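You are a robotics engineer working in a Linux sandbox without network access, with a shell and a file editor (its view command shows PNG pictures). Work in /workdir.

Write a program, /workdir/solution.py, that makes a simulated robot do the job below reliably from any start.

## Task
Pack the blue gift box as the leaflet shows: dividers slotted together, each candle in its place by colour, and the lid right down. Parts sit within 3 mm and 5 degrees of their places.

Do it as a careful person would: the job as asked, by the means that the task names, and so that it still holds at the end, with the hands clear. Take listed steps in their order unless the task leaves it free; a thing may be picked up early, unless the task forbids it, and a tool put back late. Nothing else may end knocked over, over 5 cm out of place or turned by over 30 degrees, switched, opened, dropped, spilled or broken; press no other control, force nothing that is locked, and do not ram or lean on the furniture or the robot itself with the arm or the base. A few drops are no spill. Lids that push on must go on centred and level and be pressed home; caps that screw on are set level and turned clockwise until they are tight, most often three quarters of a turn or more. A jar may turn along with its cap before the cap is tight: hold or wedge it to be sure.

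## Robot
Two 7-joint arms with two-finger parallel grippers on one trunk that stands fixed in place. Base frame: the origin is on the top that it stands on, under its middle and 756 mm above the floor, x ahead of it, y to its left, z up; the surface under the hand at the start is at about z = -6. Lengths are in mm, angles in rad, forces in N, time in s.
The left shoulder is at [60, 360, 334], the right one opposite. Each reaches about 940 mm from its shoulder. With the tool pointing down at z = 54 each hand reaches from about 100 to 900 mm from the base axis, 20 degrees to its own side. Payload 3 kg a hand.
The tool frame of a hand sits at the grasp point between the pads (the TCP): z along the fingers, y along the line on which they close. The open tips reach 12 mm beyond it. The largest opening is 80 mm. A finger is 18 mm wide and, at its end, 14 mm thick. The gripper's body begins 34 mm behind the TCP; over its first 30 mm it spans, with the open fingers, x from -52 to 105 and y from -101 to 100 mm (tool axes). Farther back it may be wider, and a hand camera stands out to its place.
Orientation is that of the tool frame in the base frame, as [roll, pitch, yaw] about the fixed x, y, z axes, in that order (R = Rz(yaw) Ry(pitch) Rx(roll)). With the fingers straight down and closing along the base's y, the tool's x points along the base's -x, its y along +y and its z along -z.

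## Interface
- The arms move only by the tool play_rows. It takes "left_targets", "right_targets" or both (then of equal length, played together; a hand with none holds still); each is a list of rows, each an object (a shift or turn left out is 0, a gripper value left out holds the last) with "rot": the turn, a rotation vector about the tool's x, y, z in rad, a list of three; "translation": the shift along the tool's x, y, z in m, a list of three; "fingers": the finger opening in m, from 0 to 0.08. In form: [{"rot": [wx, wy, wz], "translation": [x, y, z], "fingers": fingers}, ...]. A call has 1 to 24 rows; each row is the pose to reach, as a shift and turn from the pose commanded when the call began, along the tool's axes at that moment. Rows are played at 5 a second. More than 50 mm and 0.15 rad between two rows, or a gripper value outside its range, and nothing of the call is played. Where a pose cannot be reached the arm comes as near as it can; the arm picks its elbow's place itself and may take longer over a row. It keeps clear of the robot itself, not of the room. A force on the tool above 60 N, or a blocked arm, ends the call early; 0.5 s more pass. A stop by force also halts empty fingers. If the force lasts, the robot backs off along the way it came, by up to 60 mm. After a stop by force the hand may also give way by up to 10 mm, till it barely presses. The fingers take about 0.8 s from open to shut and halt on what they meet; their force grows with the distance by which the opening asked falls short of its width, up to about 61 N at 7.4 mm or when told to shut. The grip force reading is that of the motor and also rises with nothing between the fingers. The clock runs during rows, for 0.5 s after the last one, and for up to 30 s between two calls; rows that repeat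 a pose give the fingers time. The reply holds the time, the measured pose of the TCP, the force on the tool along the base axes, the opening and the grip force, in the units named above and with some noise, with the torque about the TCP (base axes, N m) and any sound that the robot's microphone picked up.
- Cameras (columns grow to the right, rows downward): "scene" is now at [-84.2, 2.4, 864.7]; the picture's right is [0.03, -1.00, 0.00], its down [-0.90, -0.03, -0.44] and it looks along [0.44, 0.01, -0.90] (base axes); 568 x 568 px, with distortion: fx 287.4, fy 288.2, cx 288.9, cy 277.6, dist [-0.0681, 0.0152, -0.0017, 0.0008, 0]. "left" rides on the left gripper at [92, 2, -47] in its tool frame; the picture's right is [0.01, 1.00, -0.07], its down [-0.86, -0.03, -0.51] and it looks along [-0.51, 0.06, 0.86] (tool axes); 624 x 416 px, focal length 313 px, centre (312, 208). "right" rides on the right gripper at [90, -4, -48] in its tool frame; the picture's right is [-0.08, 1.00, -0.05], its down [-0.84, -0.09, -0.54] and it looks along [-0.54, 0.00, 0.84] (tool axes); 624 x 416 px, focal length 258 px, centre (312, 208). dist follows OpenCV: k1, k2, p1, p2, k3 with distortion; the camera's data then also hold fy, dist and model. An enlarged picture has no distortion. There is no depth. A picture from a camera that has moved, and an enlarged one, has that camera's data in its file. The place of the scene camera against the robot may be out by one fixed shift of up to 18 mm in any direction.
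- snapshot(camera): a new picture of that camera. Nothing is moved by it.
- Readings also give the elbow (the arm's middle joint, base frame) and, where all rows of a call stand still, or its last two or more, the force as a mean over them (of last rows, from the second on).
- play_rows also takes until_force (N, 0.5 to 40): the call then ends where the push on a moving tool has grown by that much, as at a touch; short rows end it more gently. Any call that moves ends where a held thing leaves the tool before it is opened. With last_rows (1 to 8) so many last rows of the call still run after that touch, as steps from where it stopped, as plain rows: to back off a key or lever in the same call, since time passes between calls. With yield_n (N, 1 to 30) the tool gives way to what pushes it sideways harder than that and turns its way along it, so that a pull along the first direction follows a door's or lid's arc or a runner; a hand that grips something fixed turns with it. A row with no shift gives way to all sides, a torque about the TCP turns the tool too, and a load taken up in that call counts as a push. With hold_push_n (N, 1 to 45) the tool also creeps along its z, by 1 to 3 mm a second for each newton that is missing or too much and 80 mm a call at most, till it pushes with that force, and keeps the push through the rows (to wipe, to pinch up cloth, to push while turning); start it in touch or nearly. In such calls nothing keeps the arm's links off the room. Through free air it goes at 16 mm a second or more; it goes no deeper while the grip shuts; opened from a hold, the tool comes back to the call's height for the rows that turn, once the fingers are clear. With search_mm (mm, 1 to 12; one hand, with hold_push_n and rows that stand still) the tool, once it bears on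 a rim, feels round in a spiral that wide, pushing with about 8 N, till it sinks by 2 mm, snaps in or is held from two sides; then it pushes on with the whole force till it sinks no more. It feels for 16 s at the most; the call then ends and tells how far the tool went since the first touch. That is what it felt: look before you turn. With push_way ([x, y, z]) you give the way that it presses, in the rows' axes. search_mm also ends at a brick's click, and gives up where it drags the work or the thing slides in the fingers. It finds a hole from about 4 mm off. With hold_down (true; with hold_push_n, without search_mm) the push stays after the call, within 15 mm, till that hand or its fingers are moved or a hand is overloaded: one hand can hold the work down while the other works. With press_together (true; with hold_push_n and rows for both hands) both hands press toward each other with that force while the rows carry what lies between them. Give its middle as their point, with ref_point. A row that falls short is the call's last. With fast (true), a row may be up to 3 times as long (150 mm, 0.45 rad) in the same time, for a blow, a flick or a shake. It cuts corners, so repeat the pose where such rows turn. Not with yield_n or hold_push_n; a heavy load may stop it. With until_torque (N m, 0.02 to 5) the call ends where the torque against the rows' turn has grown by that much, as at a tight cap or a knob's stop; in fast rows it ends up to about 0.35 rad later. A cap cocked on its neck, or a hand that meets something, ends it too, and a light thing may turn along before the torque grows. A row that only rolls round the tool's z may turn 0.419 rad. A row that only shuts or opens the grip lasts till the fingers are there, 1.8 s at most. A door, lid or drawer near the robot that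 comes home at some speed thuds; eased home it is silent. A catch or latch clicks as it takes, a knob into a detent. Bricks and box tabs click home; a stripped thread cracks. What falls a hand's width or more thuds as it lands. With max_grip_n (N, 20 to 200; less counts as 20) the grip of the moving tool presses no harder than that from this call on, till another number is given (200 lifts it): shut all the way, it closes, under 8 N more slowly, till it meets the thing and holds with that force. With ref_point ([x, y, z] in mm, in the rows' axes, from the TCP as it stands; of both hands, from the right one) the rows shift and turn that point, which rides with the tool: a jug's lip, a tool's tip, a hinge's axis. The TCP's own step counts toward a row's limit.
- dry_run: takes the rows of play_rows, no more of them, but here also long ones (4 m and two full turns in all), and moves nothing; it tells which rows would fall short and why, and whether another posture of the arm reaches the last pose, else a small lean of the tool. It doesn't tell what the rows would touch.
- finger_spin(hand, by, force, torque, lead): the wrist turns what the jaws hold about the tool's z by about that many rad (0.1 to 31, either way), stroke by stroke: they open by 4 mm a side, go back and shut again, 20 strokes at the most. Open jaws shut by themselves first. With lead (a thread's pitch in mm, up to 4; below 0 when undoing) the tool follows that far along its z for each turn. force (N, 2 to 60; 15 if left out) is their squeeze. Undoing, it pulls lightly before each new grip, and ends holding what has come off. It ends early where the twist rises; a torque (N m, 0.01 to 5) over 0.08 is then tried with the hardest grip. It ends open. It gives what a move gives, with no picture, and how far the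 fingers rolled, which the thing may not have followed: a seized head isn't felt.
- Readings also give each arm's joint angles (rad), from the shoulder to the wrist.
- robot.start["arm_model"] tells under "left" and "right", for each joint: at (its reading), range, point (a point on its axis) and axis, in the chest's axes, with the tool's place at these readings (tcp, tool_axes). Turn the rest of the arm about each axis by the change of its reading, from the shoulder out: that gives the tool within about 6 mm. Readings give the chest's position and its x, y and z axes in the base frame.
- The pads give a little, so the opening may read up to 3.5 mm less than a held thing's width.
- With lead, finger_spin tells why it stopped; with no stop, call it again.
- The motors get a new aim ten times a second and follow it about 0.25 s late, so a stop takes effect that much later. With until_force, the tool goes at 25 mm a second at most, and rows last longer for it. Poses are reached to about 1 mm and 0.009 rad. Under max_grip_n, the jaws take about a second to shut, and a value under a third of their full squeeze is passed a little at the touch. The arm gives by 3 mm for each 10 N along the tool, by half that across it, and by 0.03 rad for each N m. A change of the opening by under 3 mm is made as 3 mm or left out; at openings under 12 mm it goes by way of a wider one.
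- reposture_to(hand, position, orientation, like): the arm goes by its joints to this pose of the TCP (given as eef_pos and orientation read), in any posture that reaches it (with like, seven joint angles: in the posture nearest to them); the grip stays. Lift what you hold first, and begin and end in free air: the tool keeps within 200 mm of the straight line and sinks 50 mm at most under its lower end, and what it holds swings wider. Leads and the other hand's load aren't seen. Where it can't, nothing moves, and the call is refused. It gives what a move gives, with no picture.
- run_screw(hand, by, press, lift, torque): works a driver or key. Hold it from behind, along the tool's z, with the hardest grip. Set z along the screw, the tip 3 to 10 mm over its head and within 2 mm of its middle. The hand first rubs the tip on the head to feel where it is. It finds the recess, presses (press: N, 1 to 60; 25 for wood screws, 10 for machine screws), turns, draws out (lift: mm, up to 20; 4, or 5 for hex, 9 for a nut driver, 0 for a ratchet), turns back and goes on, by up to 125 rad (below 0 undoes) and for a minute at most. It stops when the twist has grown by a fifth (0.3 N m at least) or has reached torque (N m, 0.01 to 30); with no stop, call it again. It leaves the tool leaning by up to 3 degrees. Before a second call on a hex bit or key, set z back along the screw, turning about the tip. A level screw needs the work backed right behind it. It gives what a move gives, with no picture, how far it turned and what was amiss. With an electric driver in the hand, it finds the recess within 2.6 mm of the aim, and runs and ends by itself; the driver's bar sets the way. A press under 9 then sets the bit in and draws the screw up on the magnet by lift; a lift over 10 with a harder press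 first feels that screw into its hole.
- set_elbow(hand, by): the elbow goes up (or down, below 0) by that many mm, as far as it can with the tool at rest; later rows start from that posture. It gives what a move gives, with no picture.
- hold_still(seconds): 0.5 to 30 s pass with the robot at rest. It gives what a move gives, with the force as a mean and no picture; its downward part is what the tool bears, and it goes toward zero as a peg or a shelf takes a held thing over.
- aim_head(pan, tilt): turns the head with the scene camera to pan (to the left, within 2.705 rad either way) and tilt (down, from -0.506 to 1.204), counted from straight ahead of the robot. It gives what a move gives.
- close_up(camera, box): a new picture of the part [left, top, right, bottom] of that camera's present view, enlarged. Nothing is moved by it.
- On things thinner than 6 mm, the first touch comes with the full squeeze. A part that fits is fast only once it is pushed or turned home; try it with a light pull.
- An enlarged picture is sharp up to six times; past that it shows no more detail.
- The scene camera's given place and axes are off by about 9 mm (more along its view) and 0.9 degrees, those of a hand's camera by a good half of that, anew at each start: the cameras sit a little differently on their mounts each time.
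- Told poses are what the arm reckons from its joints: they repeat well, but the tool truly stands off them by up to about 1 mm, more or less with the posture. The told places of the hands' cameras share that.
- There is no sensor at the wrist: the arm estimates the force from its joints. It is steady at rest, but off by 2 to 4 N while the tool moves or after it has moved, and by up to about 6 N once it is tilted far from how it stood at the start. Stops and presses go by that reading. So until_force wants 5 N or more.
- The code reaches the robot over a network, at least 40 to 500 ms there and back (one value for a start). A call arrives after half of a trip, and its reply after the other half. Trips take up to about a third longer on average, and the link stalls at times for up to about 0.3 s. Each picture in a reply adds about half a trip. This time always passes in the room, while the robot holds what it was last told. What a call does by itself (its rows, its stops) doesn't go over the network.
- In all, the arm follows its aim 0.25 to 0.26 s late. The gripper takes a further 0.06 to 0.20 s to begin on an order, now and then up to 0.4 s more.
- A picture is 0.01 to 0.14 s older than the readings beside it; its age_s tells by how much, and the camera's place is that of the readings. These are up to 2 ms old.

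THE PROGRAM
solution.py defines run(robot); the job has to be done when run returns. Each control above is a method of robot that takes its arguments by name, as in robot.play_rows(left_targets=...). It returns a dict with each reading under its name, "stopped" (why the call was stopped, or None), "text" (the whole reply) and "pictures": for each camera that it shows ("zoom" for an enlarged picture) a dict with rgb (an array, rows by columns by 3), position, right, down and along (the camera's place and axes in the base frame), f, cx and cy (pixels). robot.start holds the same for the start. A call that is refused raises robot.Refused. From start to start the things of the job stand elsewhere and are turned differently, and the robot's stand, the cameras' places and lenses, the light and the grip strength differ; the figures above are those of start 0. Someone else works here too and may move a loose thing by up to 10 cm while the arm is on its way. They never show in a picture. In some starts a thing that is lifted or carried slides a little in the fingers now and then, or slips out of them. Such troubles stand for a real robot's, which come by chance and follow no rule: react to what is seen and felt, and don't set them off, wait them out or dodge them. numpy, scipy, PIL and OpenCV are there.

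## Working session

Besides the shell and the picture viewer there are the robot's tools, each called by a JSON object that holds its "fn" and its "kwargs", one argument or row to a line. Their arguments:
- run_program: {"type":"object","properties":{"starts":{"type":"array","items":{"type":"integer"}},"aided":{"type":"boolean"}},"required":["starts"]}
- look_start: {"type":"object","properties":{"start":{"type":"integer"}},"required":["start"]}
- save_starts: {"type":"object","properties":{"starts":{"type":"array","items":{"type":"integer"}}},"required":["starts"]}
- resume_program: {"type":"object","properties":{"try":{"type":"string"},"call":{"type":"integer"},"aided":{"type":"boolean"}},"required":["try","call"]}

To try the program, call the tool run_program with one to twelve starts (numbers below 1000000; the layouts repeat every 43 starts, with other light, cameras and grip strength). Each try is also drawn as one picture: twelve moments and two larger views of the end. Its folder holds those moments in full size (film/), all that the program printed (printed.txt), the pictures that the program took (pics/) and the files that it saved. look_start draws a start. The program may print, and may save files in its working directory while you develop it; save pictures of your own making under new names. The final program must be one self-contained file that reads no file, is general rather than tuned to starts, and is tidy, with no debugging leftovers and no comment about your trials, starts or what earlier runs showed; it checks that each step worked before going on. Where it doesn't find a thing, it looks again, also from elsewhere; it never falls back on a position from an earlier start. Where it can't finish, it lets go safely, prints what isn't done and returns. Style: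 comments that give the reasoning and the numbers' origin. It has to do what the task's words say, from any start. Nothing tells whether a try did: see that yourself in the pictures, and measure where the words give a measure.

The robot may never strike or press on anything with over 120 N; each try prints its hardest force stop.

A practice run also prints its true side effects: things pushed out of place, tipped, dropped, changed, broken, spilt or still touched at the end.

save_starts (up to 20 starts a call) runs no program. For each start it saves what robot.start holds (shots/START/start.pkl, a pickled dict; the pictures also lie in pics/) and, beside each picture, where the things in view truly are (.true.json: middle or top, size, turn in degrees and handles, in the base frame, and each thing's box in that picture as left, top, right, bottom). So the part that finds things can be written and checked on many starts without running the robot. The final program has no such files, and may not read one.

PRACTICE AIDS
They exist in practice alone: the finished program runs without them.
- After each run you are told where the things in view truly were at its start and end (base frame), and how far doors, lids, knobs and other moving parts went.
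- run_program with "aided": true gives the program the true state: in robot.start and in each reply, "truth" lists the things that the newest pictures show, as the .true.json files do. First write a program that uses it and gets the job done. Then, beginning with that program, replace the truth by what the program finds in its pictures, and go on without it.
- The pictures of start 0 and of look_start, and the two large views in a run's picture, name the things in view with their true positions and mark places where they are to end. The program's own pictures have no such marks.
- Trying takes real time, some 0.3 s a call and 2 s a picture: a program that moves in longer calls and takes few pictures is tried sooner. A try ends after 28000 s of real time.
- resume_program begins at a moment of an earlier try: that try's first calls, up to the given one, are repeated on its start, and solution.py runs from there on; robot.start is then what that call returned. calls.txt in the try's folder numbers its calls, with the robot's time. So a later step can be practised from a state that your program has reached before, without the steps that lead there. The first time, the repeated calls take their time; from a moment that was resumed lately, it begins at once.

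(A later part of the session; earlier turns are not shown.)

```bash
cd /workdir && cat dev/p5_bench.py
```

```text
# --------------------------------------------------------------- the bench
# Limits on a thing's support. A thing that is there has 0.7 to 1; chance edges give up to 0.55.
SURE, LIKELY, GONE = 0.75, 0.58, 0.4
HALF_BENCH = np.array([400, 600])  # its top measures 800 by 1200 mm in the pictures


def lens_matrix(picture):
    return np.array([[picture["f"], 0, picture["cx"]], [0, picture.get("fy", picture["f"]), picture["cy"]], [0, 0, 1]])


def distortion(picture):
    return np.array(picture.get("dist", np.zeros(5)), float)


def around(point, half):
    return np.array([point[:2] - half, point[:2] + half])


def margin(points, by):
    return (np.asarray(points, float)[:, None] + by * np.r_[np.eye(3), -np.eye(3)]).reshape(-1, 3)


def overlap(one, other):
    """Whether two things would fill the same room: a point well inside one is within 3 mm of the
    other. The small parts may lie in the box and in the rack, and a divider may touch a candle."""
    pairs = (one, other), (other, one)
    if any(a.shape in (BOX, RACK) and b.shape.marks for a, b in pairs):
        return False
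    least = 3 if (one.shape in DIVIDERS) == (other.shape in DIVIDERS) else -2
    return any(clearance((a.corners + a.middle) / 2, 0, [b.hull]) < least for a, b in pairs)


def bare(colours):
    """Where a plan view has the bench's own hue, in light or shade."""
    return (np.hypot(colours @ RED, colours @ BLUE) < 0.06) & (abs(colours @ LIGHT) < 0.6)


def mark_strengths(view, part, hiders):
    """How plainly each of a part's marks that is in sight shows as a line under 3 mm wide."""
    for mark in part.shape.marks:
        mark = carry(part.scaled, mark)
        if view.shows(mark, [part.hull, *hiders]).all() and not part.edge_on(view.eye):
            across = unit(np.cross(mark[-1] - mark[0], view.eye - mark[0]))
            profile = view.colours(mark[:, None] + np.outer(np.linspace(-4, 4, 33), across)).mean(0)
            left, middle, right = profile[:-16], profile[8:-8], profile[16:]
            yield (np.minimum(strength(middle - left, ANY), strength(middle - right, ANY))
                   - strength(left - right, ANY) / 2).max()


def find_top(views, part, hiders):
    """Turns a part's frame over if its marks are at the other end. Returns whether the views
    tell: a mark has a strength of 0.1 or more, a plain place hardly any. A candle's end that is
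    out of sight is judged by the other one."""
    other_way = Thing(part.shape, part.frame @ part.shape.upended())
    unseen = [0 if part.shape in DIVIDERS else FAINTEST]
    top, foot = (np.mean([found for view in views for found in mark_strengths(view, way, hiders)] or unseen)
                 for way in (part, other_way))
    if foot > top:
        part.frame = other_way.frame
    return abs(top - foot) > (2 * FAINTEST if part.shape in DIVIDERS else FAINTEST / 2)


class Bench:
    """What is known of the bench and the things on it, and the looking that keeps it true."""

    def __init__(self, rig):
        self.rig = rig
        self.height = -6.0  # as the robot's description has it, until the box's foot is measured
        self.corrections = {camera: np.eye(4) for camera in rig.lenses}
        self.things = [Thing(shape) for shape in (BOX, RACK, LID, LEAFLET, LONG, SHORT, *CANDLES.values())
                       for _ in range(shape.count)]
        self.box, self.rack, self.lid, self.leaflet = self.things[:4]
        self.grooves = {}  # each divider's pose in the rack's frame
        self.cloth, self.board = [], []
        self.mistakes = []  # finds that a closer look didn't bear out
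        self.hints = []     # finds that were too weak to go by
        self.sightings = []  # of the box: camera, view and the edges traced in it
        first = rig.lenses["scene"]
        straight = cv2.undistort(np.asarray(first["rgb"]), lens_matrix(first), distortion(first), None,
                                 lens_matrix(dict(first, fy=first["f"])))
        self.first_view = self.view("scene", dict(first, rgb=straight))
        self.find_outline()

    def view(self, camera, picture):
        arms = self.rig.arms.values()
        return View(picture, self.corrections[camera], np.vstack([POLE[:3], *(np.r_[arm.body(), arm.column] for arm in arms)]))

    def look(self, camera, points=None):
        """A new picture, enlarged as far as the points and the lens (six times) allow."""
        lens = self.rig.lenses[camera]
        size = np.array(np.shape(lens["rgb"])[1::-1], float)
        low, high = 0 * size, size
        if points is not None:
            arm = self.rig.arms.get(camera)
            frame = arm.tool @ arm.mount if arm else told_pose(lens) @ self.corrections[camera]
            local = np.maximum(carry(inv(frame), points), [-np.inf, -np.inf, 1])
            pixels = cv2.projectPoints(local, np.zeros(3), np.zeros(3), lens_matrix(lens), distortion(lens))[0][:, 0]
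            low, high = np.clip(pixels.min(0), 0, size), np.clip(pixels.max(0), 0, size)
        half = size / 2 * max(*(high - low) / size, 1 / 6)
        middle = np.clip((low + high) / 2, half, size - half)
        reply = self.rig.call("close_up", camera=camera, box=np.r_[middle - half, middle + half].tolist())
        return self.view(camera, reply["pictures"]["zoom"])

    def plan_view(self, view):
        """A scene picture from above: places, and colours against the bench's own, which is
        taken between the arms' feet, where little stands."""
        grid = np.stack(np.meshgrid(np.arange(-140, 1000, 4), np.arange(-900, 900, 4), self.height, indexing="ij"), -1)[:, :, 0]
        colours = cv2.GaussianBlur(view.colours(grid), (0, 0), 1)
        colours -= np.median(colours[(abs(grid[..., :2] - [150, 0]) < [70, 200]).all(-1)], axis=0)
        colours[~view.holds(view.project(grid))] = -3  # black
        return grid, colours

    def find_outline(self):
        """Fences the arms in round the bench. A wall stands at its far edge, with a ledge beyond
        its right end. Tall shelves touch its left end, from 90 mm ahead of its near edge backward."""
        grid, colours = self.plan_view(self.first_view)
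        pieces = ndimage.label(ndimage.binary_opening(bare(colours), iterations=3))[0]
        ahead = pieces[(abs(grid[..., :2] - [300, 0]) < [300, 480]).all(-1)]
        middle, sides, degrees = cv2.minAreaRect(np.float32(grid[np.isin(pieces, ahead[ahead > 0])][:, :2]))
        self.outline, halves = cv2.boxPoints((middle, sides, degrees)), np.sort(sides) / 2
        depth, width = np.minimum(halves, HALF_BENCH)
        walls = np.array([[-1, 0, 0, depth - 20], [1, 0, 0, depth + 300], [0, -1, 0, width + 250], [0, 1, 0, width + 250]])
        shelves = block([-1e3, width - 35, -1e3], [125 - depth, 2e3, 2e3])
        ledge = block([depth - 230, -2e3, 350], [2e3, -width - 20, 2e3])
        self.fence = moved(flat(*middle, 0, np.radians((degrees + 45) % 90 - 45)), [*walls[:, None], shelves, ledge])
        if abs(halves / HALF_BENCH - 1).max() > 0.08:  # badly seen, so the shelves may be right beside the shoulder
            self.fence.append(block([-1e3, 480, -1e3], [130, 2e3, 2e3]))

    def find_cloth(self):
        """The yellowest patch over 70 mm wide is the heap of cloth, unless it is the wood round
        the rack or the lid. It is kept clear of as a mound 150 mm high."""
        grid, colours = self.plan_view(self.first_view)
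        warm = ndimage.binary_closing(colours @ YELLOW > 0.3, iterations=2) & (grid[..., 0] > 100)
        pieces, count = ndimage.label(ndimage.binary_opening(warm, cv2.getStructuringElement(cv2.MORPH_ELLIPSE, (17, 17))))
        self.cloth = []
        if not count:
            return
        places = grid[pieces == 1 + np.argmax(ndimage.mean(colours @ (YELLOW - RED / 2), pieces, range(1, count + 1)))]
        if all(np.linalg.norm(places.mean(0) - thing.middle) > 200 for thing in (self.rack, self.lid) if thing.trust):
            mound = drum(0, self.height, self.height + 150)
            mound[:16, 2] = 0.4
            mound[:16, 3] = -(places @ mound[:16, :3].T).max(0) - 20
            self.cloth = [mound / np.linalg.norm(mound[:, :3], axis=1, keepdims=True)]

    def find_board(self):
        """Finds the outline of the board under the lid, starting from the middle of the wood round it."""
        view = self.look("scene", margin([self.lid.middle], 260))
        grid, colours = self.plan_view(view)
        wood = np.float32(colours @ RED > 0.2) * (np.linalg.norm(grid - self.lid.middle, axis=-1) < 260)
        share = cv2.blur(wood, (68, 68))
        middle, best = grid[share > 0.95 * share.max()].mean(0), LIKELY
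        for yaw in (-0.2, 0, 0.2):
            board = Thing(LID_BOARD, flat(*middle))

            def setter(x):
                board.frame = flat(*middle) @ flat(x[0], x[1], 0, yaw + x[2]) @ np.diag([1 + x[3], 1 + x[4], 1, 1])

            adjust([(view, board)], setter, [40, 40, 0.2, 0.1, 0.1], 35, lambda _: self.hiders())
            trust = support([view], board, self.hiders()) or 0
            if trust > best:
                best, self.board = trust, [block([-139, -136, 0], [139, 136, BOARD + 1]) @ np.linalg.inv(board.frame)]

    def clearings(self, part):
        """The roomiest places of bare bench, where a part can be put down."""
        zone = np.array([[60, -480], [600, 480]])
        view = self.look("scene", list(itertools.product(*zone.T, [self.height])))
        grid, colours = self.plan_view(view)
        free = ndimage.binary_closing(bare(colours)) & ((grid[..., :2] > zone[0]) & (grid[..., :2] < zone[1])).all(-1)
        free &= clearance(grid[:, :, None] + 8 * Z, 0, self.solids()[1:]) > 0
        room, places = 4 * ndimage.distance_transform_edt(free), []
        while room.max() > part.shape.radius and len(places) < 4:
            places.append(grid[np.unravel_index(room.argmax(), room.shape)])
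            room[np.linalg.norm(grid - places[-1], axis=-1) < 100] = 0
        return places

    def known(self, *but):
        return [thing for thing in self.things if thing.trust and thing not in but]

    def hiders(self, *but):
        return [solid for thing in self.known(*but) for solid in thing.solids]

    def solids(self, *but):
        """What the arms keep clear of. Until they are found, the boards may be anywhere, and
        the leaflet anywhere along the wall."""
        standing = [thing for thing in self.known(*but) if not isinstance(thing.holder, Arm)]
        ground = self.height + (1 if self.board and self.rack.trust else BOARD)
        out = [np.array([[0, 0, 1, -ground]]), *self.board, *self.fence, *self.cloth]
        if not self.leaflet.trust:
            out.append(np.r_[self.fence[0] - [0, 0, 0, 240], [[0, 0, 1, -LEAFLET.high[2]]]])
        return out + [solid for thing in standing for solid in thing.solids]

    def move(self, thing, frame):
        """Notes a thing's new pose; what it holds has gone along."""
        for held in self.things:
            if held.holder is thing:
                held.frame = frame @ inv(thing.frame) @ held.frame
        thing.frame = frame

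    def lose(self, thing):
        self.mistakes.append(Thing(thing.shape, thing.frame))
        thing.trust = 0.0

    def over_rack(self, thing):
        return self.rack.trust and (abs(carry(inv(self.rack.frame), thing.middle)) < RACK.high * self.rack.scale)[:2].all()

    def ground(self, thing):
        """The height of what a thing rests on: the bench, a board or the rack."""
        if thing.shape.marks and self.over_rack(thing):
            return self.rack.corners[:, 2].max()
        boards = self.board + self.rack.solids[1:] * bool(self.rack.trust)
        spot = np.array([[*thing.middle[:2], self.height + BOARD / 2]])
        return self.height + BOARD * (thing.shape is RACK or clearance(spot, 0, boards) < 0)

    def fit_resting(self, view, thing, hiders, reach):
        """One view tells a thing's distance only to some percent. Within that, the thing is taken
        to rest on the ground, which makes its place much more exact. Returns its support."""
        if thing.lodged:
            return fit([view], thing, hiders, reach, rise=0.1) or 0
        trust = fit([view], thing, hiders, reach) or 0
        way = thing.middle - view.eye
        slide = (self.ground(thing) - thing.foot) / way[2]
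        if trust < GONE or abs(slide) > 0.05:
            return trust
        thing.frame = shift(*way * slide) @ thing.frame
        return max(trust, fit([view], thing, hiders, 3, rise=0.1) or 0)

    def refit(self, view, thing, reach):
        """Measures a thing near where it was, and returns whether it is still there."""
        trial = copy.copy(thing)
        trust = self.fit_resting(view, trial, self.hiders(thing), reach)
        if trust >= LIKELY:
            self.move(thing, trial.frame)
            thing.trust = max(thing.trust, trust)
        return trust >= LIKELY

    def locate(self, views, part):
        """Finds a part near its last place from views from several sides, however it lies or
        leans. It is lost if it isn't there."""
        shape, hiders, best = part.shape, self.hiders(part), Thing(part.shape)

        def is_free(thing):
            return not any(overlap(thing, other) for other in self.known(part, self.box, self.leaflet) if shape is not LID)

        def is_real(thing):
            """It can't reach into other things, and only its slots tell a divider from edges of wood."""
            return (is_free(thing) and clearance(carry(thing.scaled, shape.rows[:, :3]), 0, hiders) > -3
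                    and (shape not in DIVIDERS or find_top(views, thing, hiders)))

        def guesses():
            yield views[0], Thing(shape, part.frame)
            for level, view in itertools.product((self.ground(part) + BOARD / 2, self.height + RIM), views):
                chart = Chart(view, around(part.middle, 60), 2.5, 1.1 * shape.radius)
                things = chart.things(shape, level, np.linspace(0, np.pi / 2, 5), (0, 2 * np.pi))
                yield from zip([view] * 3, filter(is_free, things))

        for view, thing in guesses():
            fit([view], thing, hiders, 6, 0.1)
            thing.trust = fit(views, thing, hiders, 8, 0.2) or 0
            if thing.trust > best.trust and is_real(thing):
                best = thing
            if best.trust >= SURE:
                break
        if best.trust < LIKELY:
            return self.lose(part)
        part.frame, part.trust, part.lodged = best.frame, best.trust, True
        if shape in DIVIDERS and abs(part.frame[2, 1]) > 0.98:
            # So narrow a card's tilt shows only to some degrees. Most likely it lies quite flat.
            level = Thing(shape, about(part.middle, turn(np.cross(part.frame[:3, 1], Z) / part.frame[2, 1])) @ part.frame)
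            level.frame = raised(level.frame, self.ground(level) - level.foot)
            if (fit(views, level, hiders, 3, rise=0.3) or 0) > part.trust - 0.1:
                part.frame = level.frame

    def measure(self, views, part, guesses, pivot, spread):
        """Measures the box and a part together, so that what the cameras' poses err by drops out.
        Most often the part is right at the first guess. If not, it is sought round each guess in
        turn, moved about the pivot by some `spread`. Chance edges can fit a later guess in one
        view, so that counts only where it fits in all, and in two at least. Returns the part's support."""
        box, results = self.box, []
        box_frame = raised(box.frame, self.height - box.foot)
        cameras = [(view, view.frame) for view in views[1:]]
        for guess, share in [(guesses[0], 0.15)] + [(guess, 1) for guess in guesses]:
            def setter(x, guess=guess):
                self.move(box, box_frame @ flat(*x[:4]))
                part.frame = pivot @ twist(x[4:10]) @ inv(pivot) @ guess
                for (view, frame), six in zip(cameras, x[10:].reshape(-1, 6)):
                    view.frame = about(box_frame[:3, 3], twist(six)) @ frame

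            x = adjust(list(itertools.product(views, (box, part))), setter,
                       [5, 5, 1, 0.05, *np.multiply(spread, share)] + ([1.5] * 3 + [0.004] * 3) * len(cameras), 5, self.hiders)
            trusts = [support([view], part, self.hiders(part)) for view in views]
            trusts = [trust for trust in trusts if trust is not None] or [0]
            if guess is not guesses[0] and (len(trusts) < 2 or min(trusts) < LIKELY):
                continue
            # A pose has to be plainly the better one if it means that the part has moved.
            results.append((np.sum(np.subtract(trusts, LIKELY)) / len(views) - 0.09 * share, np.mean(trusts), setter, x))
            if share == 1 and min(trusts) > (LIKELY + SURE) / 2:
                break
        _, trust, restore, x = max(results, key=lambda result: result[0])
        restore(x)
        box_trust = support(views, box, self.hiders(box))
        if box_trust is not None and box_trust < (GONE + LIKELY) / 2:
            box.trust = 0.0
            raise Trouble("the box isn't where it was")
        return trust

    def check(self, view):
        """Counts the loose things as lost that a view shows to be gone."""
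        for thing in self.known(self.leaflet):
            if thing.holder is None and view.grain(thing.middle) < 2:
                hiders = self.hiders(thing)
                trust = support([view], thing, hiders)
                if trust is not None and trust < GONE and (fit([view], Thing(thing.shape, thing.frame), hiders, 8) or 0) < GONE:
                    thing.trust = 0.0

    def candidates(self, chart, shape):
        """The likeliest guesses for a shape, each fitted, with its support as its trust."""
        view, reach = chart.view, 3.2 * chart.cell
        settled = [thing for thing in self.known() if thing.trust >= SURE and getattr(thing.holder, "shape", None) is not shape]
        hiders = [solid for thing in settled for solid in thing.solids]

        def grounded(thing):
            way = thing.middle - view.eye
            return Thing(shape, shift(*way * (self.ground(thing) - thing.foot) / way[2]) @ thing.frame)

        def possible(thing):
            if shape in DIVIDERS and self.over_rack(thing):
                return False  # in a single view its grooves pass for dividers
            return (cv2.pointPolygonTest(self.outline, thing.middle[:2], False) > 0
                    and view.shows(thing.middle[None] + Z, hiders)[0] and not any(overlap(thing, other) for other in settled))

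        for tip in shape.tips:
            things = map(grounded, chart.things(shape, self.height + shape.level, [tip], shape.turns))
            for thing in itertools.islice(filter(possible, things), 2 + shape.count):
                contents = []
                if shape in (BOX, RACK):
                    # They look the same both ways round, and keep the nearer way with what they hold.
                    old = self.box if shape is BOX else self.rack
                    thing.frame = thing.frame @ turn(Z * np.pi * (old.frame[:3, 0] @ thing.frame[:3, 0] < 0))
                    contents = moved(thing.frame @ inv(old.frame), [held.hull for held in self.things if held.holder is old])
                if shape is LEAFLET:
                    thing.trust = fit([view], thing, hiders, reach, 0.03) or 0
                else:
                    thing.trust = self.fit_resting(view, thing, hiders + contents, reach)
                doubted = any(wrong.shape is shape and overlap(wrong, thing) for wrong in self.mistakes)
                if thing.trust >= (SURE if doubted else LIKELY) and shape not in DIVIDERS:  # many edges pass for those
                    yield thing
                elif thing.trust > GONE / 2:
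                    self.hints.append(thing)

    def seek(self, view, zone, shapes):
        """Looks in a zone for those things of the shapes that are lost or doubtful."""
        def open_things(shape):
            return [thing for thing in self.things if thing.shape is shape and thing.holder is None and thing.trust < SURE]

        shapes = [shape for shape in shapes if open_things(shape)]
        if not shapes:
            return
        radius = max(shape.radius for shape in shapes)
        chart = Chart(view, zone, max(2.5, radius / 42), 1.1 * radius)
        found = [thing for shape in shapes for thing in self.candidates(chart, shape)]
        for new in sorted(found, key=lambda thing: -thing.trust):
            own = open_things(new.shape)
            rivals = [thing for thing in self.known() if thing.holder not in own and overlap(thing, new)]
            old = min(own, key=lambda thing: (thing not in rivals, thing.trust), default=None)
            if old and all(thing.trust < new.trust and thing.holder is None for thing in (old, *rivals)):
                for thing in rivals:
                    thing.trust = 0.0
                self.move(old, new.frame)
                old.trust, old.lodged = new.trust, False

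    def review(self, view, zone):
        self.check(view)
        self.seek(view, zone, [BOX, LID, RACK])
        self.seek(view, zone, [*CANDLES.values()] + [*DIVIDERS] * bool(self.grooves))

    def half(self, side):
        """The zone of the bench ahead of the robot and to one side."""
        low, high = self.outline.min(0), self.outline.max(0)
        return np.array([[70, -90 if side > 0 else low[1]], [high[0] - 60, high[1] if side > 0 else 90]])

    def survey(self, side):
        (x0, y0), (x1, y1) = zone = self.half(side)
        self.review(self.look("scene", list(itertools.product([x0, x1], [y0, y1], [self.height]))), zone)

    def fill_rack(self):
        """Enters the dividers as standing in the rack's grooves, 2.6 mm over its foot."""
        if self.rack.frame[0, 1] > 0:
            self.rack.frame = self.rack.frame @ turn(Z * np.pi)
        for thing, y in zip([thing for thing in self.things if thing.shape in DIVIDERS], GROOVES):
            self.grooves[thing] = shift(0, y * thing.scale, 2.6 * thing.scale)
            thing.frame, thing.holder, thing.trust = self.rack.frame @ self.grooves[thing], self.rack, SURE

    def read_leaflet(self, camera):
        """The candles' colours in the leaflet's step 4: back row, then front row, each from the
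        left. None unless each is plain to see and each colour comes twice."""
        wax = np.array([[132, 216], [156, 211], [179, 205], [123, 200], [146, 195], [169, 190]])  # mm on the sheet
        spots = wax[:, None] + list(itertools.product(range(-6, 7, 2), range(-3, 4, 2)))
        spots = carry(SHEET, np.pad(spots, ((0, 0), (0, 0), (0, 1))))
        view = self.look(camera, margin(self.leaflet.corners, 20))
        sheet = Thing(LEAFLET, self.leaflet.frame)
        if (fit([view], sheet, self.hiders(self.leaflet), 20, 0.03) or 0) < LIKELY:
            return None
        spots = carry(sheet.frame, spots)
        if not view.shows(spots[:, 0]).all():
            return None
        colours = np.median(view.colours(spots), axis=1)
        likes = np.array([likeness(colours, colour) for colour in CANDLES])
        order = [list(CANDLES)[i] for i in likes.argmax(0)]
        return order if likes.max(0).min() > 0.15 and sorted(order) == sorted([*CANDLES] * 2) else None

    def sight_box(self, camera):
        """Adds a view of the box to those that calibrate the cameras. Returns whether it showed there."""
        view, hiders, yaw = self.look(camera, margin(self.box.corners, 30)), self.hiders(self.box), yaw_of(self.box.frame)
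        chart = Chart(view, around(self.box.middle, 50), 2.5, 1.1 * BOX.radius)
        boxes = [Thing(BOX, self.box.frame), *chart.things(BOX, self.height, [0], (yaw - 0.12, yaw + 0.13))[:3]]
        for box in boxes * 2:  # a fit that has caught on a neighbouring edge mostly comes free in a second go
            box.trust = fit([view], box, hiders, 8, 0.02) or 0
        box = max(boxes, key=lambda box: box.trust)
        if box.trust >= LIKELY:
            self.sightings.append((camera, view, trace(view, box, hiders, 2)))
            self.calibrate()
        return box.trust >= LIKELY

    def calibrate(self):
        """Finds how the cameras truly sit, the set's scale and the bench's height, such that all
        sightings show one and the same box."""
        names, views, traces = zip(*self.sightings)
        cameras, box, scale = list(dict.fromkeys(names)), Thing(BOX), Thing.set_scale
        pairs, corrections = [(view, box) for view in views], {}

        def setter(x):
            box.frame, Thing.set_scale = self.box.frame @ flat(*x[:4]), 1 + x[4]
            moves = [twist(six) for six in x[5:].reshape(-1, 6)]
            corrections.update(zip(cameras, moves))
            for camera, view, own in zip(names, views, moves[len(cameras):]):
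                view.frame = view.told @ corrections[camera] @ own

        # The spreads of each camera, and of the arm in each view, are those of the robot's description.
        errors = [(14, 0.016) if camera == "scene" else (6, 0.009) for camera in cameras] + [(0.5, 0.0012)] * len(views)
        spread = np.r_[20, 20, 20, 0.05, 0.03, np.repeat(errors, 3)]
        x = np.zeros(len(spread))
        for reach in (30, 10, 4, 2):
            x = solve(pairs, traces, setter, spread, x, reach)
        adjust(pairs, setter, spread, 2, lambda _: self.hiders(self.box), x)
        if min(support([view], box, self.hiders(self.box)) or 0 for view in views) < GONE or abs(x / spread).max() > 5:
            Thing.set_scale, self.sightings, self.box.trust = scale, [], 0.0
            raise Trouble("the views of the box don't agree")
        for arm in self.rig.arms.values():
            if arm.name in corrections:
                arm.mount = arm.mount @ inv(self.corrections[arm.name]) @ corrections[arm.name]
        self.corrections.update(corrections)
        self.box.frame, self.height = box.frame, box.frame[2, 3]
        self.first_view.frame = self.first_view.told @ self.corrections["scene"]
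```

```bash
cd /workdir && sed -n 1,380p dev/p6_job.py
```

```text
# ------------------------------------------------------------------- grips

CARRY = 95   # a carried part's foot over the bench: 20 mm over the lid's bow, the highest part
REGRIP = 6   # the cost of a grip that has to be changed before the part can be packed

Grip = collections.namedtuple("Grip", "drawback tool width force", defaults=[40])  # `tool` is in the part's frame
Reach = collections.namedtuple("Reach", "cost arm frame grip opening posture")  # of a part at `frame`


@functools.cache
def likenesses(shape):
    """The turns after which a part is the same."""
    count = 24 if isinstance(shape, Candle) else 2
    return np.array([turn(Z * 2 * np.pi * k / count) for k in range(count)])


def packing_grips(shape):
    """The grips from above that a part can be packed with, upright or tilted along the fingers'
    faces. A candle stands 17 mm out of the box, so the tips' lower corner may reach 13.5 mm down."""
    scale = Thing.set_scale
    if shape is LID:
        places, height, width = [0], LID_TOP * scale + 14, 18 * scale   # by the knot: it is too wide for the jaws
    elif shape is LONG:
        places, height, width = [0, -42, 42, -52, 52], CARD * scale - 3, 2
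    elif shape is SHORT:
        places, height, width = [-15, 15, -27, 27], CARD * scale - 3, 2   # beside the long one that it crosses
    else:
        places, height, width = [0], WAX * scale - 1.5, 2 * WAX_RADIUS * scale
    return [Grip(4 * abs(tilt) + abs(x) / 25,
                 shift(x * scale, 0, height + 12 * np.cos(tilt) + 9 * abs(np.sin(tilt)) - 12) @ DOWN @ turn(Y * tilt), width)
            for tilt in np.linspace(-1, 1, 11) for x in places]


@functools.cache
def other_grips(shape):
    """Grips for a part that lies, stands on its head or stands awkwardly. A candle is taken
    across and firmly, less deep where it lies low, or by its two ends; a divider by an end, or
    where it lies flat by its two edges, as gently as the jaws can."""
    scale, tops = Thing.set_scale, packing_grips(shape)
    if shape is LID:
        return tops
    grips = tops + [grip._replace(tool=shape.upended() @ grip.tool) for grip in tops]
    for side in (1, -1):
        def at(x, z, tilt):
            return shift(side * x, 0, z * scale) @ DOWN @ turn(Y * side * tilt)

        if shape in DIVIDERS:
            end = shape.high[0] * scale - 12
            grips += [Grip(2 * tilt, at(end + 6, CARD - 6, tilt), 2) for tilt in (1.0, 1.15, 1.3)]
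            grips += [Grip(abs(x) / 30, shift(x, 0, CARD / 2 * scale) @ turn(X * side * np.pi / 2) @ shift(0, 0, -16), CARD * scale, 20)
                      for x in np.linspace(-end, end, 6)]
            continue
        grips.append(Grip(5, at(15, WAX / 2, np.pi / 2), WAX * scale))
        for short, z, notch in itertools.product((3, 7, 10), range(0, 50, 7), range(-18, 19)):
            tool = at(short, z, np.pi / 2 + notch / 16)
            axis = carry(inv(tool), np.outer(np.arange(WAX * scale), Z))
            touch = np.flatnonzero((abs(axis[:, 0]) < 9) & (abs(axis[:, 2] - 2) < 8))  # where the pads lie on it
            if len(touch) >= 6:
                # Held far from its middle it swivels by its own weight. Every third notch of
                # tilt will mostly do; those between are for tight corners.
                drawback = short / 8 + 20 / len(touch) + abs(touch.mean() - 21) / 7 - 1 + 4 * bool(notch % 3)
                grips.append(Grip(drawback, tool, 2 * WAX_RADIUS * scale, 60))
    # The gripper's body, 34 mm behind the TCP, has to stay off the part.
    return [grip for grip in grips if carry(inv(grip.tool), shape.rows[:, :3] * scale)[:, 2].min() > -31]


class Planner:
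    """Chooses hand, grip and postures for a part. Costs are as in Chain.strain: under 2 is easy."""

    def __init__(self, bench, part, seats):
        self.bench, self.part, self.seats = bench, part, seats
        self.others, self.all = bench.solids(part), bench.solids()

    def reach(self, arm, frames, grip, opening, way, room, limit):
        """The easiest way to have a grip, or its like, on the part at one of the frames, with the
        hand `room` mm clear of other things; `way(tool, mm)` leads away from there. None if all
        cost more than the limit."""
        frames = np.reshape([frame @ likenesses(self.part.shape) for frame in frames], (-1, 4, 4))
        frames = frames[(frames @ grip.tool)[:, 2, 2] < -0.2]
        rooms = np.full(len(frames), np.inf)
        for by in (0, 12, 30, HOVER):
            if len(frames):
                rooms = np.minimum(rooms, arm.hand_room(way(frames @ grip.tool, by), self.others, opening))
                frames, rooms = frames[rooms > room], rooms[rooms > room]
        best = None
        for frame, room in zip(frames, rooms):
            tool = frame @ grip.tool
            cost = 3 * np.exp(-room / 3) + 2 * arm.failures_near(tool)
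            if cost + 0.3 < limit:
                strain, posture = arm.plan([way(tool, HOVER), tool], self.all)
                if cost + strain < limit:
                    limit = cost + strain
                    best = Reach(limit, arm, frame, grip, opening, posture)
        return best

    def take(self, arm, grip, limit):
        return (self.reach(arm, [self.part.frame], grip, grip.width + 16, backed, 1, limit)
                or self.reach(arm, [self.part.frame], grip, grip.width + 10, backed, 1, limit))

    def put(self, arm, grip, frames, room, limit=20):
        return self.reach(arm, frames, grip, max(13, grip.width + 6), raised, room, limit)

    @remembered
    def packing_costs(self, arm):
        """(cost, grip) for the grips with which an arm can pack the part with ease."""
        puts = (self.put(arm, grip, self.seats, 2, 6) for grip in packing_grips(self.part.shape))
        return [(put.cost + put.grip.drawback, put.grip) for put in puts if put]

    def receptions(self, giver, held):
        """(cost, likeness, grip), cheapest first: the packing grips that the other hand has room
        for while the part is held."""
        sames, options = likenesses(self.part.shape), []
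        hand = carry_spheres(held.tool, hand_spheres(held.width + 16, giver.mount))
        for cost, grip in self.packing_costs(giver.other):
            other = hand_spheres(grip.width + 16, giver.other.mount)
            rooms = np.min([sphere_gap(*swept(backed(sames @ grip.tool, by), other), hand) - more
                            for by, more in ((0, 0), (20, 0), (HOVER, ELBOW_ROOM))], axis=0)
            options += [(cost + 8 * np.exp(-room / 8), same, grip) for room, same in zip(rooms, sames) if room > 3]
        return sorted(options, key=lambda option: option[0])

    def fetch(self):
        """(take, put): how a hand can take the part, and with that grip put it in a seat.
        Either is None where there is no such way."""
        shape, best, limit = self.part.shape, (None, None), 40
        options = ([(grip.drawback, grip, True) for grip in packing_grips(shape)]
                   + [(grip.drawback + REGRIP, grip, False) for grip in other_grips(shape)])
        options.sort(key=lambda option: option[0])
        for (cost, grip, packs), arm in itertools.product(options, self.bench.rig.arms.values()):
            # A hand that reaches far across drives the other arm from its own ground.
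            cost += (min(0, arm.side * self.part.middle[1]) / 140) ** 2
            take = cost + 1.5 < limit and self.take(arm, grip, limit - cost - 1)
            if not take:
                continue
            cost += take.cost
            if packs:
                put = self.put(arm, grip, self.seats, 2, limit - cost)
                cost += put.cost if put else np.inf
            else:
                put = None
                cost += min([option[0] / 2 for option in self.receptions(arm, grip)] + [REGRIP])
            if cost < limit:
                best, limit = (take, put), cost
        return best

    def exchange(self, giver):
        """(give, take): how the other hand can take the part over in the air, with a grip that it
        can be packed with. None if there is no way."""
        taker, held, best, limit = giver.other, Grip(0, giver.grip, giver.width), None, 25
        for outlay, same, grip in self.receptions(giver, held)[:10]:
            for frame in self.meetings(giver, held.tool, same @ grip.tool):
                tool = frame @ same @ grip.tool
                cost = outlay + 3 * taker.failures_near(tool) + tool[2, 3] / 100  # low is better, should it fall
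                cost += 3 * Thing(self.part.shape, frame).edge_on(self.bench.first_view.eye)
                if cost + 2 > limit or min(giver.hand_room(frame @ held.tool, self.all, 80), taker.hand_room(tool, self.all, 80)) < 20:
                    continue
                strain, posture = giver.plan([frame @ held.tool, backed(frame @ held.tool, HOVER)], self.all)
                if cost + strain + 1 < limit:
                    _, centres, radii = giver.chain.links(posture)
                    more, other_posture = taker.plan([backed(tool, HOVER), tool], self.all, np.c_[centres[0], radii + ELBOW_ROOM - 20])
                    if cost + strain + more < limit:
                        limit = cost + strain + more
                        best = (Reach(strain, giver, frame, held, held.width + 16, posture),
                                Reach(more, taker, frame @ same, grip, grip.width + 16, other_posture))
        return best

    def meetings(self, giver, first, second):
        """Frames for the part midway between the arms, such that the two tools on it (poses in
        its own frame) come from above, each from its own side."""
        across = unit(giver.side * (second - first)[:3, 2])
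        ahead = unit(np.cross((first + second)[:3, 2] + 0.01 * first[:3, 0], across))
        between = pose(np.c_[ahead, across, np.cross(ahead, across)], (first + second)[:3, 3] / 2)
        return [shift(x, 0, self.bench.height + z) @ turn(Y * pitch) @ turn(X * roll) @ inv(between)
                for x, z in ((360, 170), (420, 280)) for pitch in (0, -0.6) for roll in (0, -0.4, 0.4)]

    def rest(self, arm):
        """How the held part can be stood up in a clearing, or failing that laid down there."""
        shape, places = self.part.shape, self.bench.clearings(self.part)
        for tip in (0, np.pi / 2, -np.pi / 2, np.pi):
            yaws = [0] if isinstance(shape, Candle) and not tip else np.arange(0, np.pi, 0.4)
            frames = [flat(*place, yaw) @ shape.tipped(tip) for place in places for yaw in yaws]
            if put := self.put(arm, Grip(0, arm.grip, arm.width), frames, -3):
                return put
        raise Trouble(f"the {shape.name} can't be put down as it is held")


# ----------------------------------------------------------------- the job

TRIES = 12  # rounds without progress after which the job is given up


class Step:
    """One part's seat, as a pose in the box's frame, and the leaflet's picture that shows it.
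    It is `checked` once its part was seen to sit there."""

    def __init__(self, picture, shape, x, y, z, yaw=0.0):
        self.picture, self.shape, self.part, self.checked = picture, shape, None, False
        self.seat = flat(*np.multiply([x * PITCH, y * PITCH, z], Thing.set_scale), yaw)


class Packer:
    def __init__(self, robot):
        self.rig = Rig(robot)
        self.bench = Bench(self.rig)
        self.arms = list(self.rig.arms.values())
        self.calibrated, self.steps = [], []
        self.fetches, self.insertions = collections.Counter(), collections.Counter()  # for each part
        self.missing = set()  # things that were looked for in vain

    # Going about

    def go(self, arm, tool, posture):
        """Goes to a pose; if the other arm is in the way, that one makes room."""
        try:
            arm.travel(tool, posture, self.bench.solids())
        except Blocked:
            self.park(arm.other, arm.body(posture))
            arm.travel(tool, posture, self.bench.solids())

    def go_to_any(self, arm, tools, keep_off=NO_SPHERES):
        """Goes to the first of the poses that can be held with ease. Returns whether it did.
        With no way to five such poses, the arm is taken to be hemmed in."""
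        solids, beside = self.bench.solids(), np.r_[arm.other.body(), keep_off]
        plans = ((tool, *arm.plan([tool], solids, beside + [0, 0, 0, ELBOW_ROOM - 20]))
                 for tool in tools if arm.hand_room(tool, solids, 80) > 15 and not arm.failures_near(tool))
        easy = ((tool, posture) for tool, cost, posture in plans if cost < 6 and apart(arm.body(posture), beside) > ELBOW_ROOM)
        for tool, posture in itertools.islice(easy, 5):
            with arm.trying(tool), contextlib.suppress(Blocked):
                arm.travel(tool, posture, solids)
                if not arm.part and arm.gap < 75:
                    arm.fingers(80)  # out of its own camera's sight
                return True
        return False

    def park(self, arm, keep_off=NO_SPHERES):
        """High on its own side: out of the head's sight, with its own camera looking round its foot.
        If the other arm hems it in, that one goes first."""
        places = list(itertools.product((330, 480, 620), (320, 450), range(520, 200, -50)))
        for mover in (arm, arm.other, arm):
            tools = [flat(x, mover.side * y, z, -mover.side * 2.2) @ DOWN for z, x, y in places]
            if self.go_to_any(mover, tools, keep_off if mover is arm else NO_SPHERES) and mover is arm:
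                return
        raise Blocked(f"the {arm.name} arm can't get out of the way")

    def park_both(self):
        for arm in sorted(self.arms, key=lambda arm: -arm.side * arm.tool[1, 3]):
            with contextlib.suppress(Blocked):
                self.park(arm)

    def withdraw(self, arm):
        """The hands may start close to the wall and the leaflet: up and straight back comes first."""
        arm.line(raised(arm.aim, max(0, 330 - arm.aim[2, 3])), 40)
        arm.line(shift(min(0, 400 - arm.aim[0, 3]), 0, 0) @ arm.aim, 40)

    def send_camera(self, point, poses):
        """Sends an empty hand to the first of `poses(arm)` that it can get to: the hand nearer to a
        point if it can. Returns its camera's name, or None."""
        arms = sorted((arm for arm in self.arms if not arm.part), key=lambda arm: -arm.side * point[1])
        for arm in arms:
            if arm.side * arm.other.tool[1, 3] > min(0, arm.side * point[1]) - 250:
                with contextlib.suppress(Blocked):
                    self.park(arm.other)
            if self.go_to_any(arm, poses(arm)):
                return arm.name
        return None

    # Finding things

    def overview(self, point):
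        """Looks over the bench round a point with a hand's camera."""
        point = np.r_[point[:2], self.bench.height]
        camera = self.send_camera(point, lambda arm: [arm.looking(point, -arm.side * yaw, 380) for yaw in (2.2, 1.6, 0.8, 0)])
        if camera:
            self.bench.review(self.bench.look(camera), around(point, 200))

    def look_round(self, thing, border):
        """Close views of a thing from up to three sides, from where least of it is hidden."""
        bench, middle, views = self.bench, thing.middle, []
        spots, hiders = carry(thing.scaled, thing.shape.rows[::3, :3]), bench.hiders(thing)
        columns = np.vstack([arm.column for arm in self.arms])
        stands = (210, 0), (210, 0.3), (290, 0), (240, -0.35), (330, -0.45), (260, 0.9)  # distance and tilt

        def poses(arm):
            options = []
            for yaw, (distance, tilt) in itertools.product(np.arange(0, 6.2, 0.35), stands):
                tool = arm.looking(middle, yaw + self.fetches[thing], distance, tilt)
                eye = (tool @ arm.mount)[:3, 3]
                new = min([0.8] + [np.linalg.norm(unit(eye - middle) - unit(view.eye - middle)) for view in views])
                if new > 0.3:
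                    hidden = cuts(hiders, spots, eye - spots) | screened(columns, spots, eye)
                    options.append((hidden.mean() + thing.edge_on(eye) / 2 - new + distance / 400 + abs(tilt) / 3, tool))
            return [tool for _, tool in sorted(options, key=lambda option: option[0])]

        while len(views) < 3 and (camera := self.send_camera(middle, poses)):
            views.append(bench.look(camera, margin(thing.corners, border)))
        if not views:
            raise Trouble(f"no camera gets near the {thing.shape.name}")
        return views

    def examine(self, part):
        """Measures how a part lies and which way round; after three tries the likelier way has to
        do. Returns whether it is there."""
        views = self.look_round(part, 45)
        self.bench.locate(views, part)
        if part.trust and part.shape.marks and not find_top(views, part, self.bench.hiders(part)) and self.fetches[part] < 4:
            raise Trouble(f"it doesn't show which way round the {part.shape.name} is")
        return bool(part.trust)

    def check_groove(self, part):
        """A divider that slips as it is lifted falls straight back into its groove."""
        bench = self.bench
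        guess = Thing(part.shape, bench.rack.frame @ bench.grooves[part])
        trust = fit(self.look_round(guess, 30), guess, bench.hiders(), 4, 0.05, 1) or 0
        if trust >= LIKELY:
            part.frame, part.holder, part.trust = guess.frame, bench.rack, trust

    def search(self, found):
        """Looks from one place after another, until `found()`."""
        bench = self.bench
        self.park_both()
        for arm in self.arms:
            if bench.leaflet.trust < SURE:
                (_, y0), (x1, y1) = bench.half(arm.side)
                zone = [[x1 - 250, y0], [x1, y1]]
                bench.seek(bench.look("scene", margin([[x1 - 100, y, 130] for y in (y0, y1)], 170)), zone, [LEAFLET])
        for arm in self.arms:
            bench.survey(arm.side)
        for arm in self.arms:
            if not found():
                bench.review(bench.look(arm.name), bench.half(arm.side))
        bench.find_cloth()
        for x, y in ((200, 330), (330, 60), (480, 380), (130, 100), (300, 520)):
            for arm in self.arms:
                if not found():
                    self.overview(np.array([x, arm.side * y]))

    def find(self, thing):
        """Looks for a lost thing round its last place, then everywhere. A part that leans, or has
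        fallen into the box or onto the rack, shows only weakly from afar, so the likeliest places
        get a close look."""
        bench, last = self.bench, raised(thing.frame, self.bench.ground(thing) - thing.foot)
        bench.hints, seen_before = [], thing.middle[0] > 50

        def look_closely(frame):
            if not thing.trust and thing.shape not in (BOX, RACK):
                thing.frame = frame
                self.examine(thing)

        if seen_before:
            if thing.shape not in DIVIDERS:
                self.overview(thing.middle)
            elif bench.over_rack(thing):
                self.check_groove(thing)
            look_closely(last)
        if not thing.trust:
            self.search(lambda: thing.trust)
        hints = sorted((hint for hint in bench.hints if hint.shape is thing.shape),
                       key=lambda hint: seen_before * np.linalg.norm(hint.middle - last[:3, 3]) / 800 - hint.trust)
        hints = [hint for i, hint in enumerate(hints) if not any(overlap(hint, better) for better in hints[:i])]
        for frame in [hint.frame for hint in hints[:3]] + [raised(bench.box.frame, LEDGE), raised(bench.rack.frame, RACK.high[2])]:
            look_closely(frame)
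        if not thing.trust:
            thing.frame = last
            self.missing.add(thing)
            raise Trouble(f"the {thing.shape.name} wasn't found")

    # Getting ready

    def calibrate(self, arm):
        """The box is looked at from three sides, from above, from afar and aslant: the turns show
        where the camera sits on the hand, the distances show the box's true size."""
        bench, seen = self.bench, 0
        changes = sorted(itertools.product((0, -0.3, 0.3, -0.6, 0.6), (0, 60, 120, 200)),
                         key=lambda change: abs(change[0]) + change[1] / 150)
        for yaw, distance, tilt in ((2.4, 200, 0), (0.8, 200, 0), (-0.8, 200, 0), (0.8, 220, 0.45),
                                    (0.8, 340, 0), (1.6, 340, -0.4)):
            if self.go_to_any(arm, [arm.looking(bench.box.middle, -arm.side * (yaw + more), distance + farther, tilt)
                                    for more, farther in changes]):
                seen += bench.sight_box(arm.name)
```

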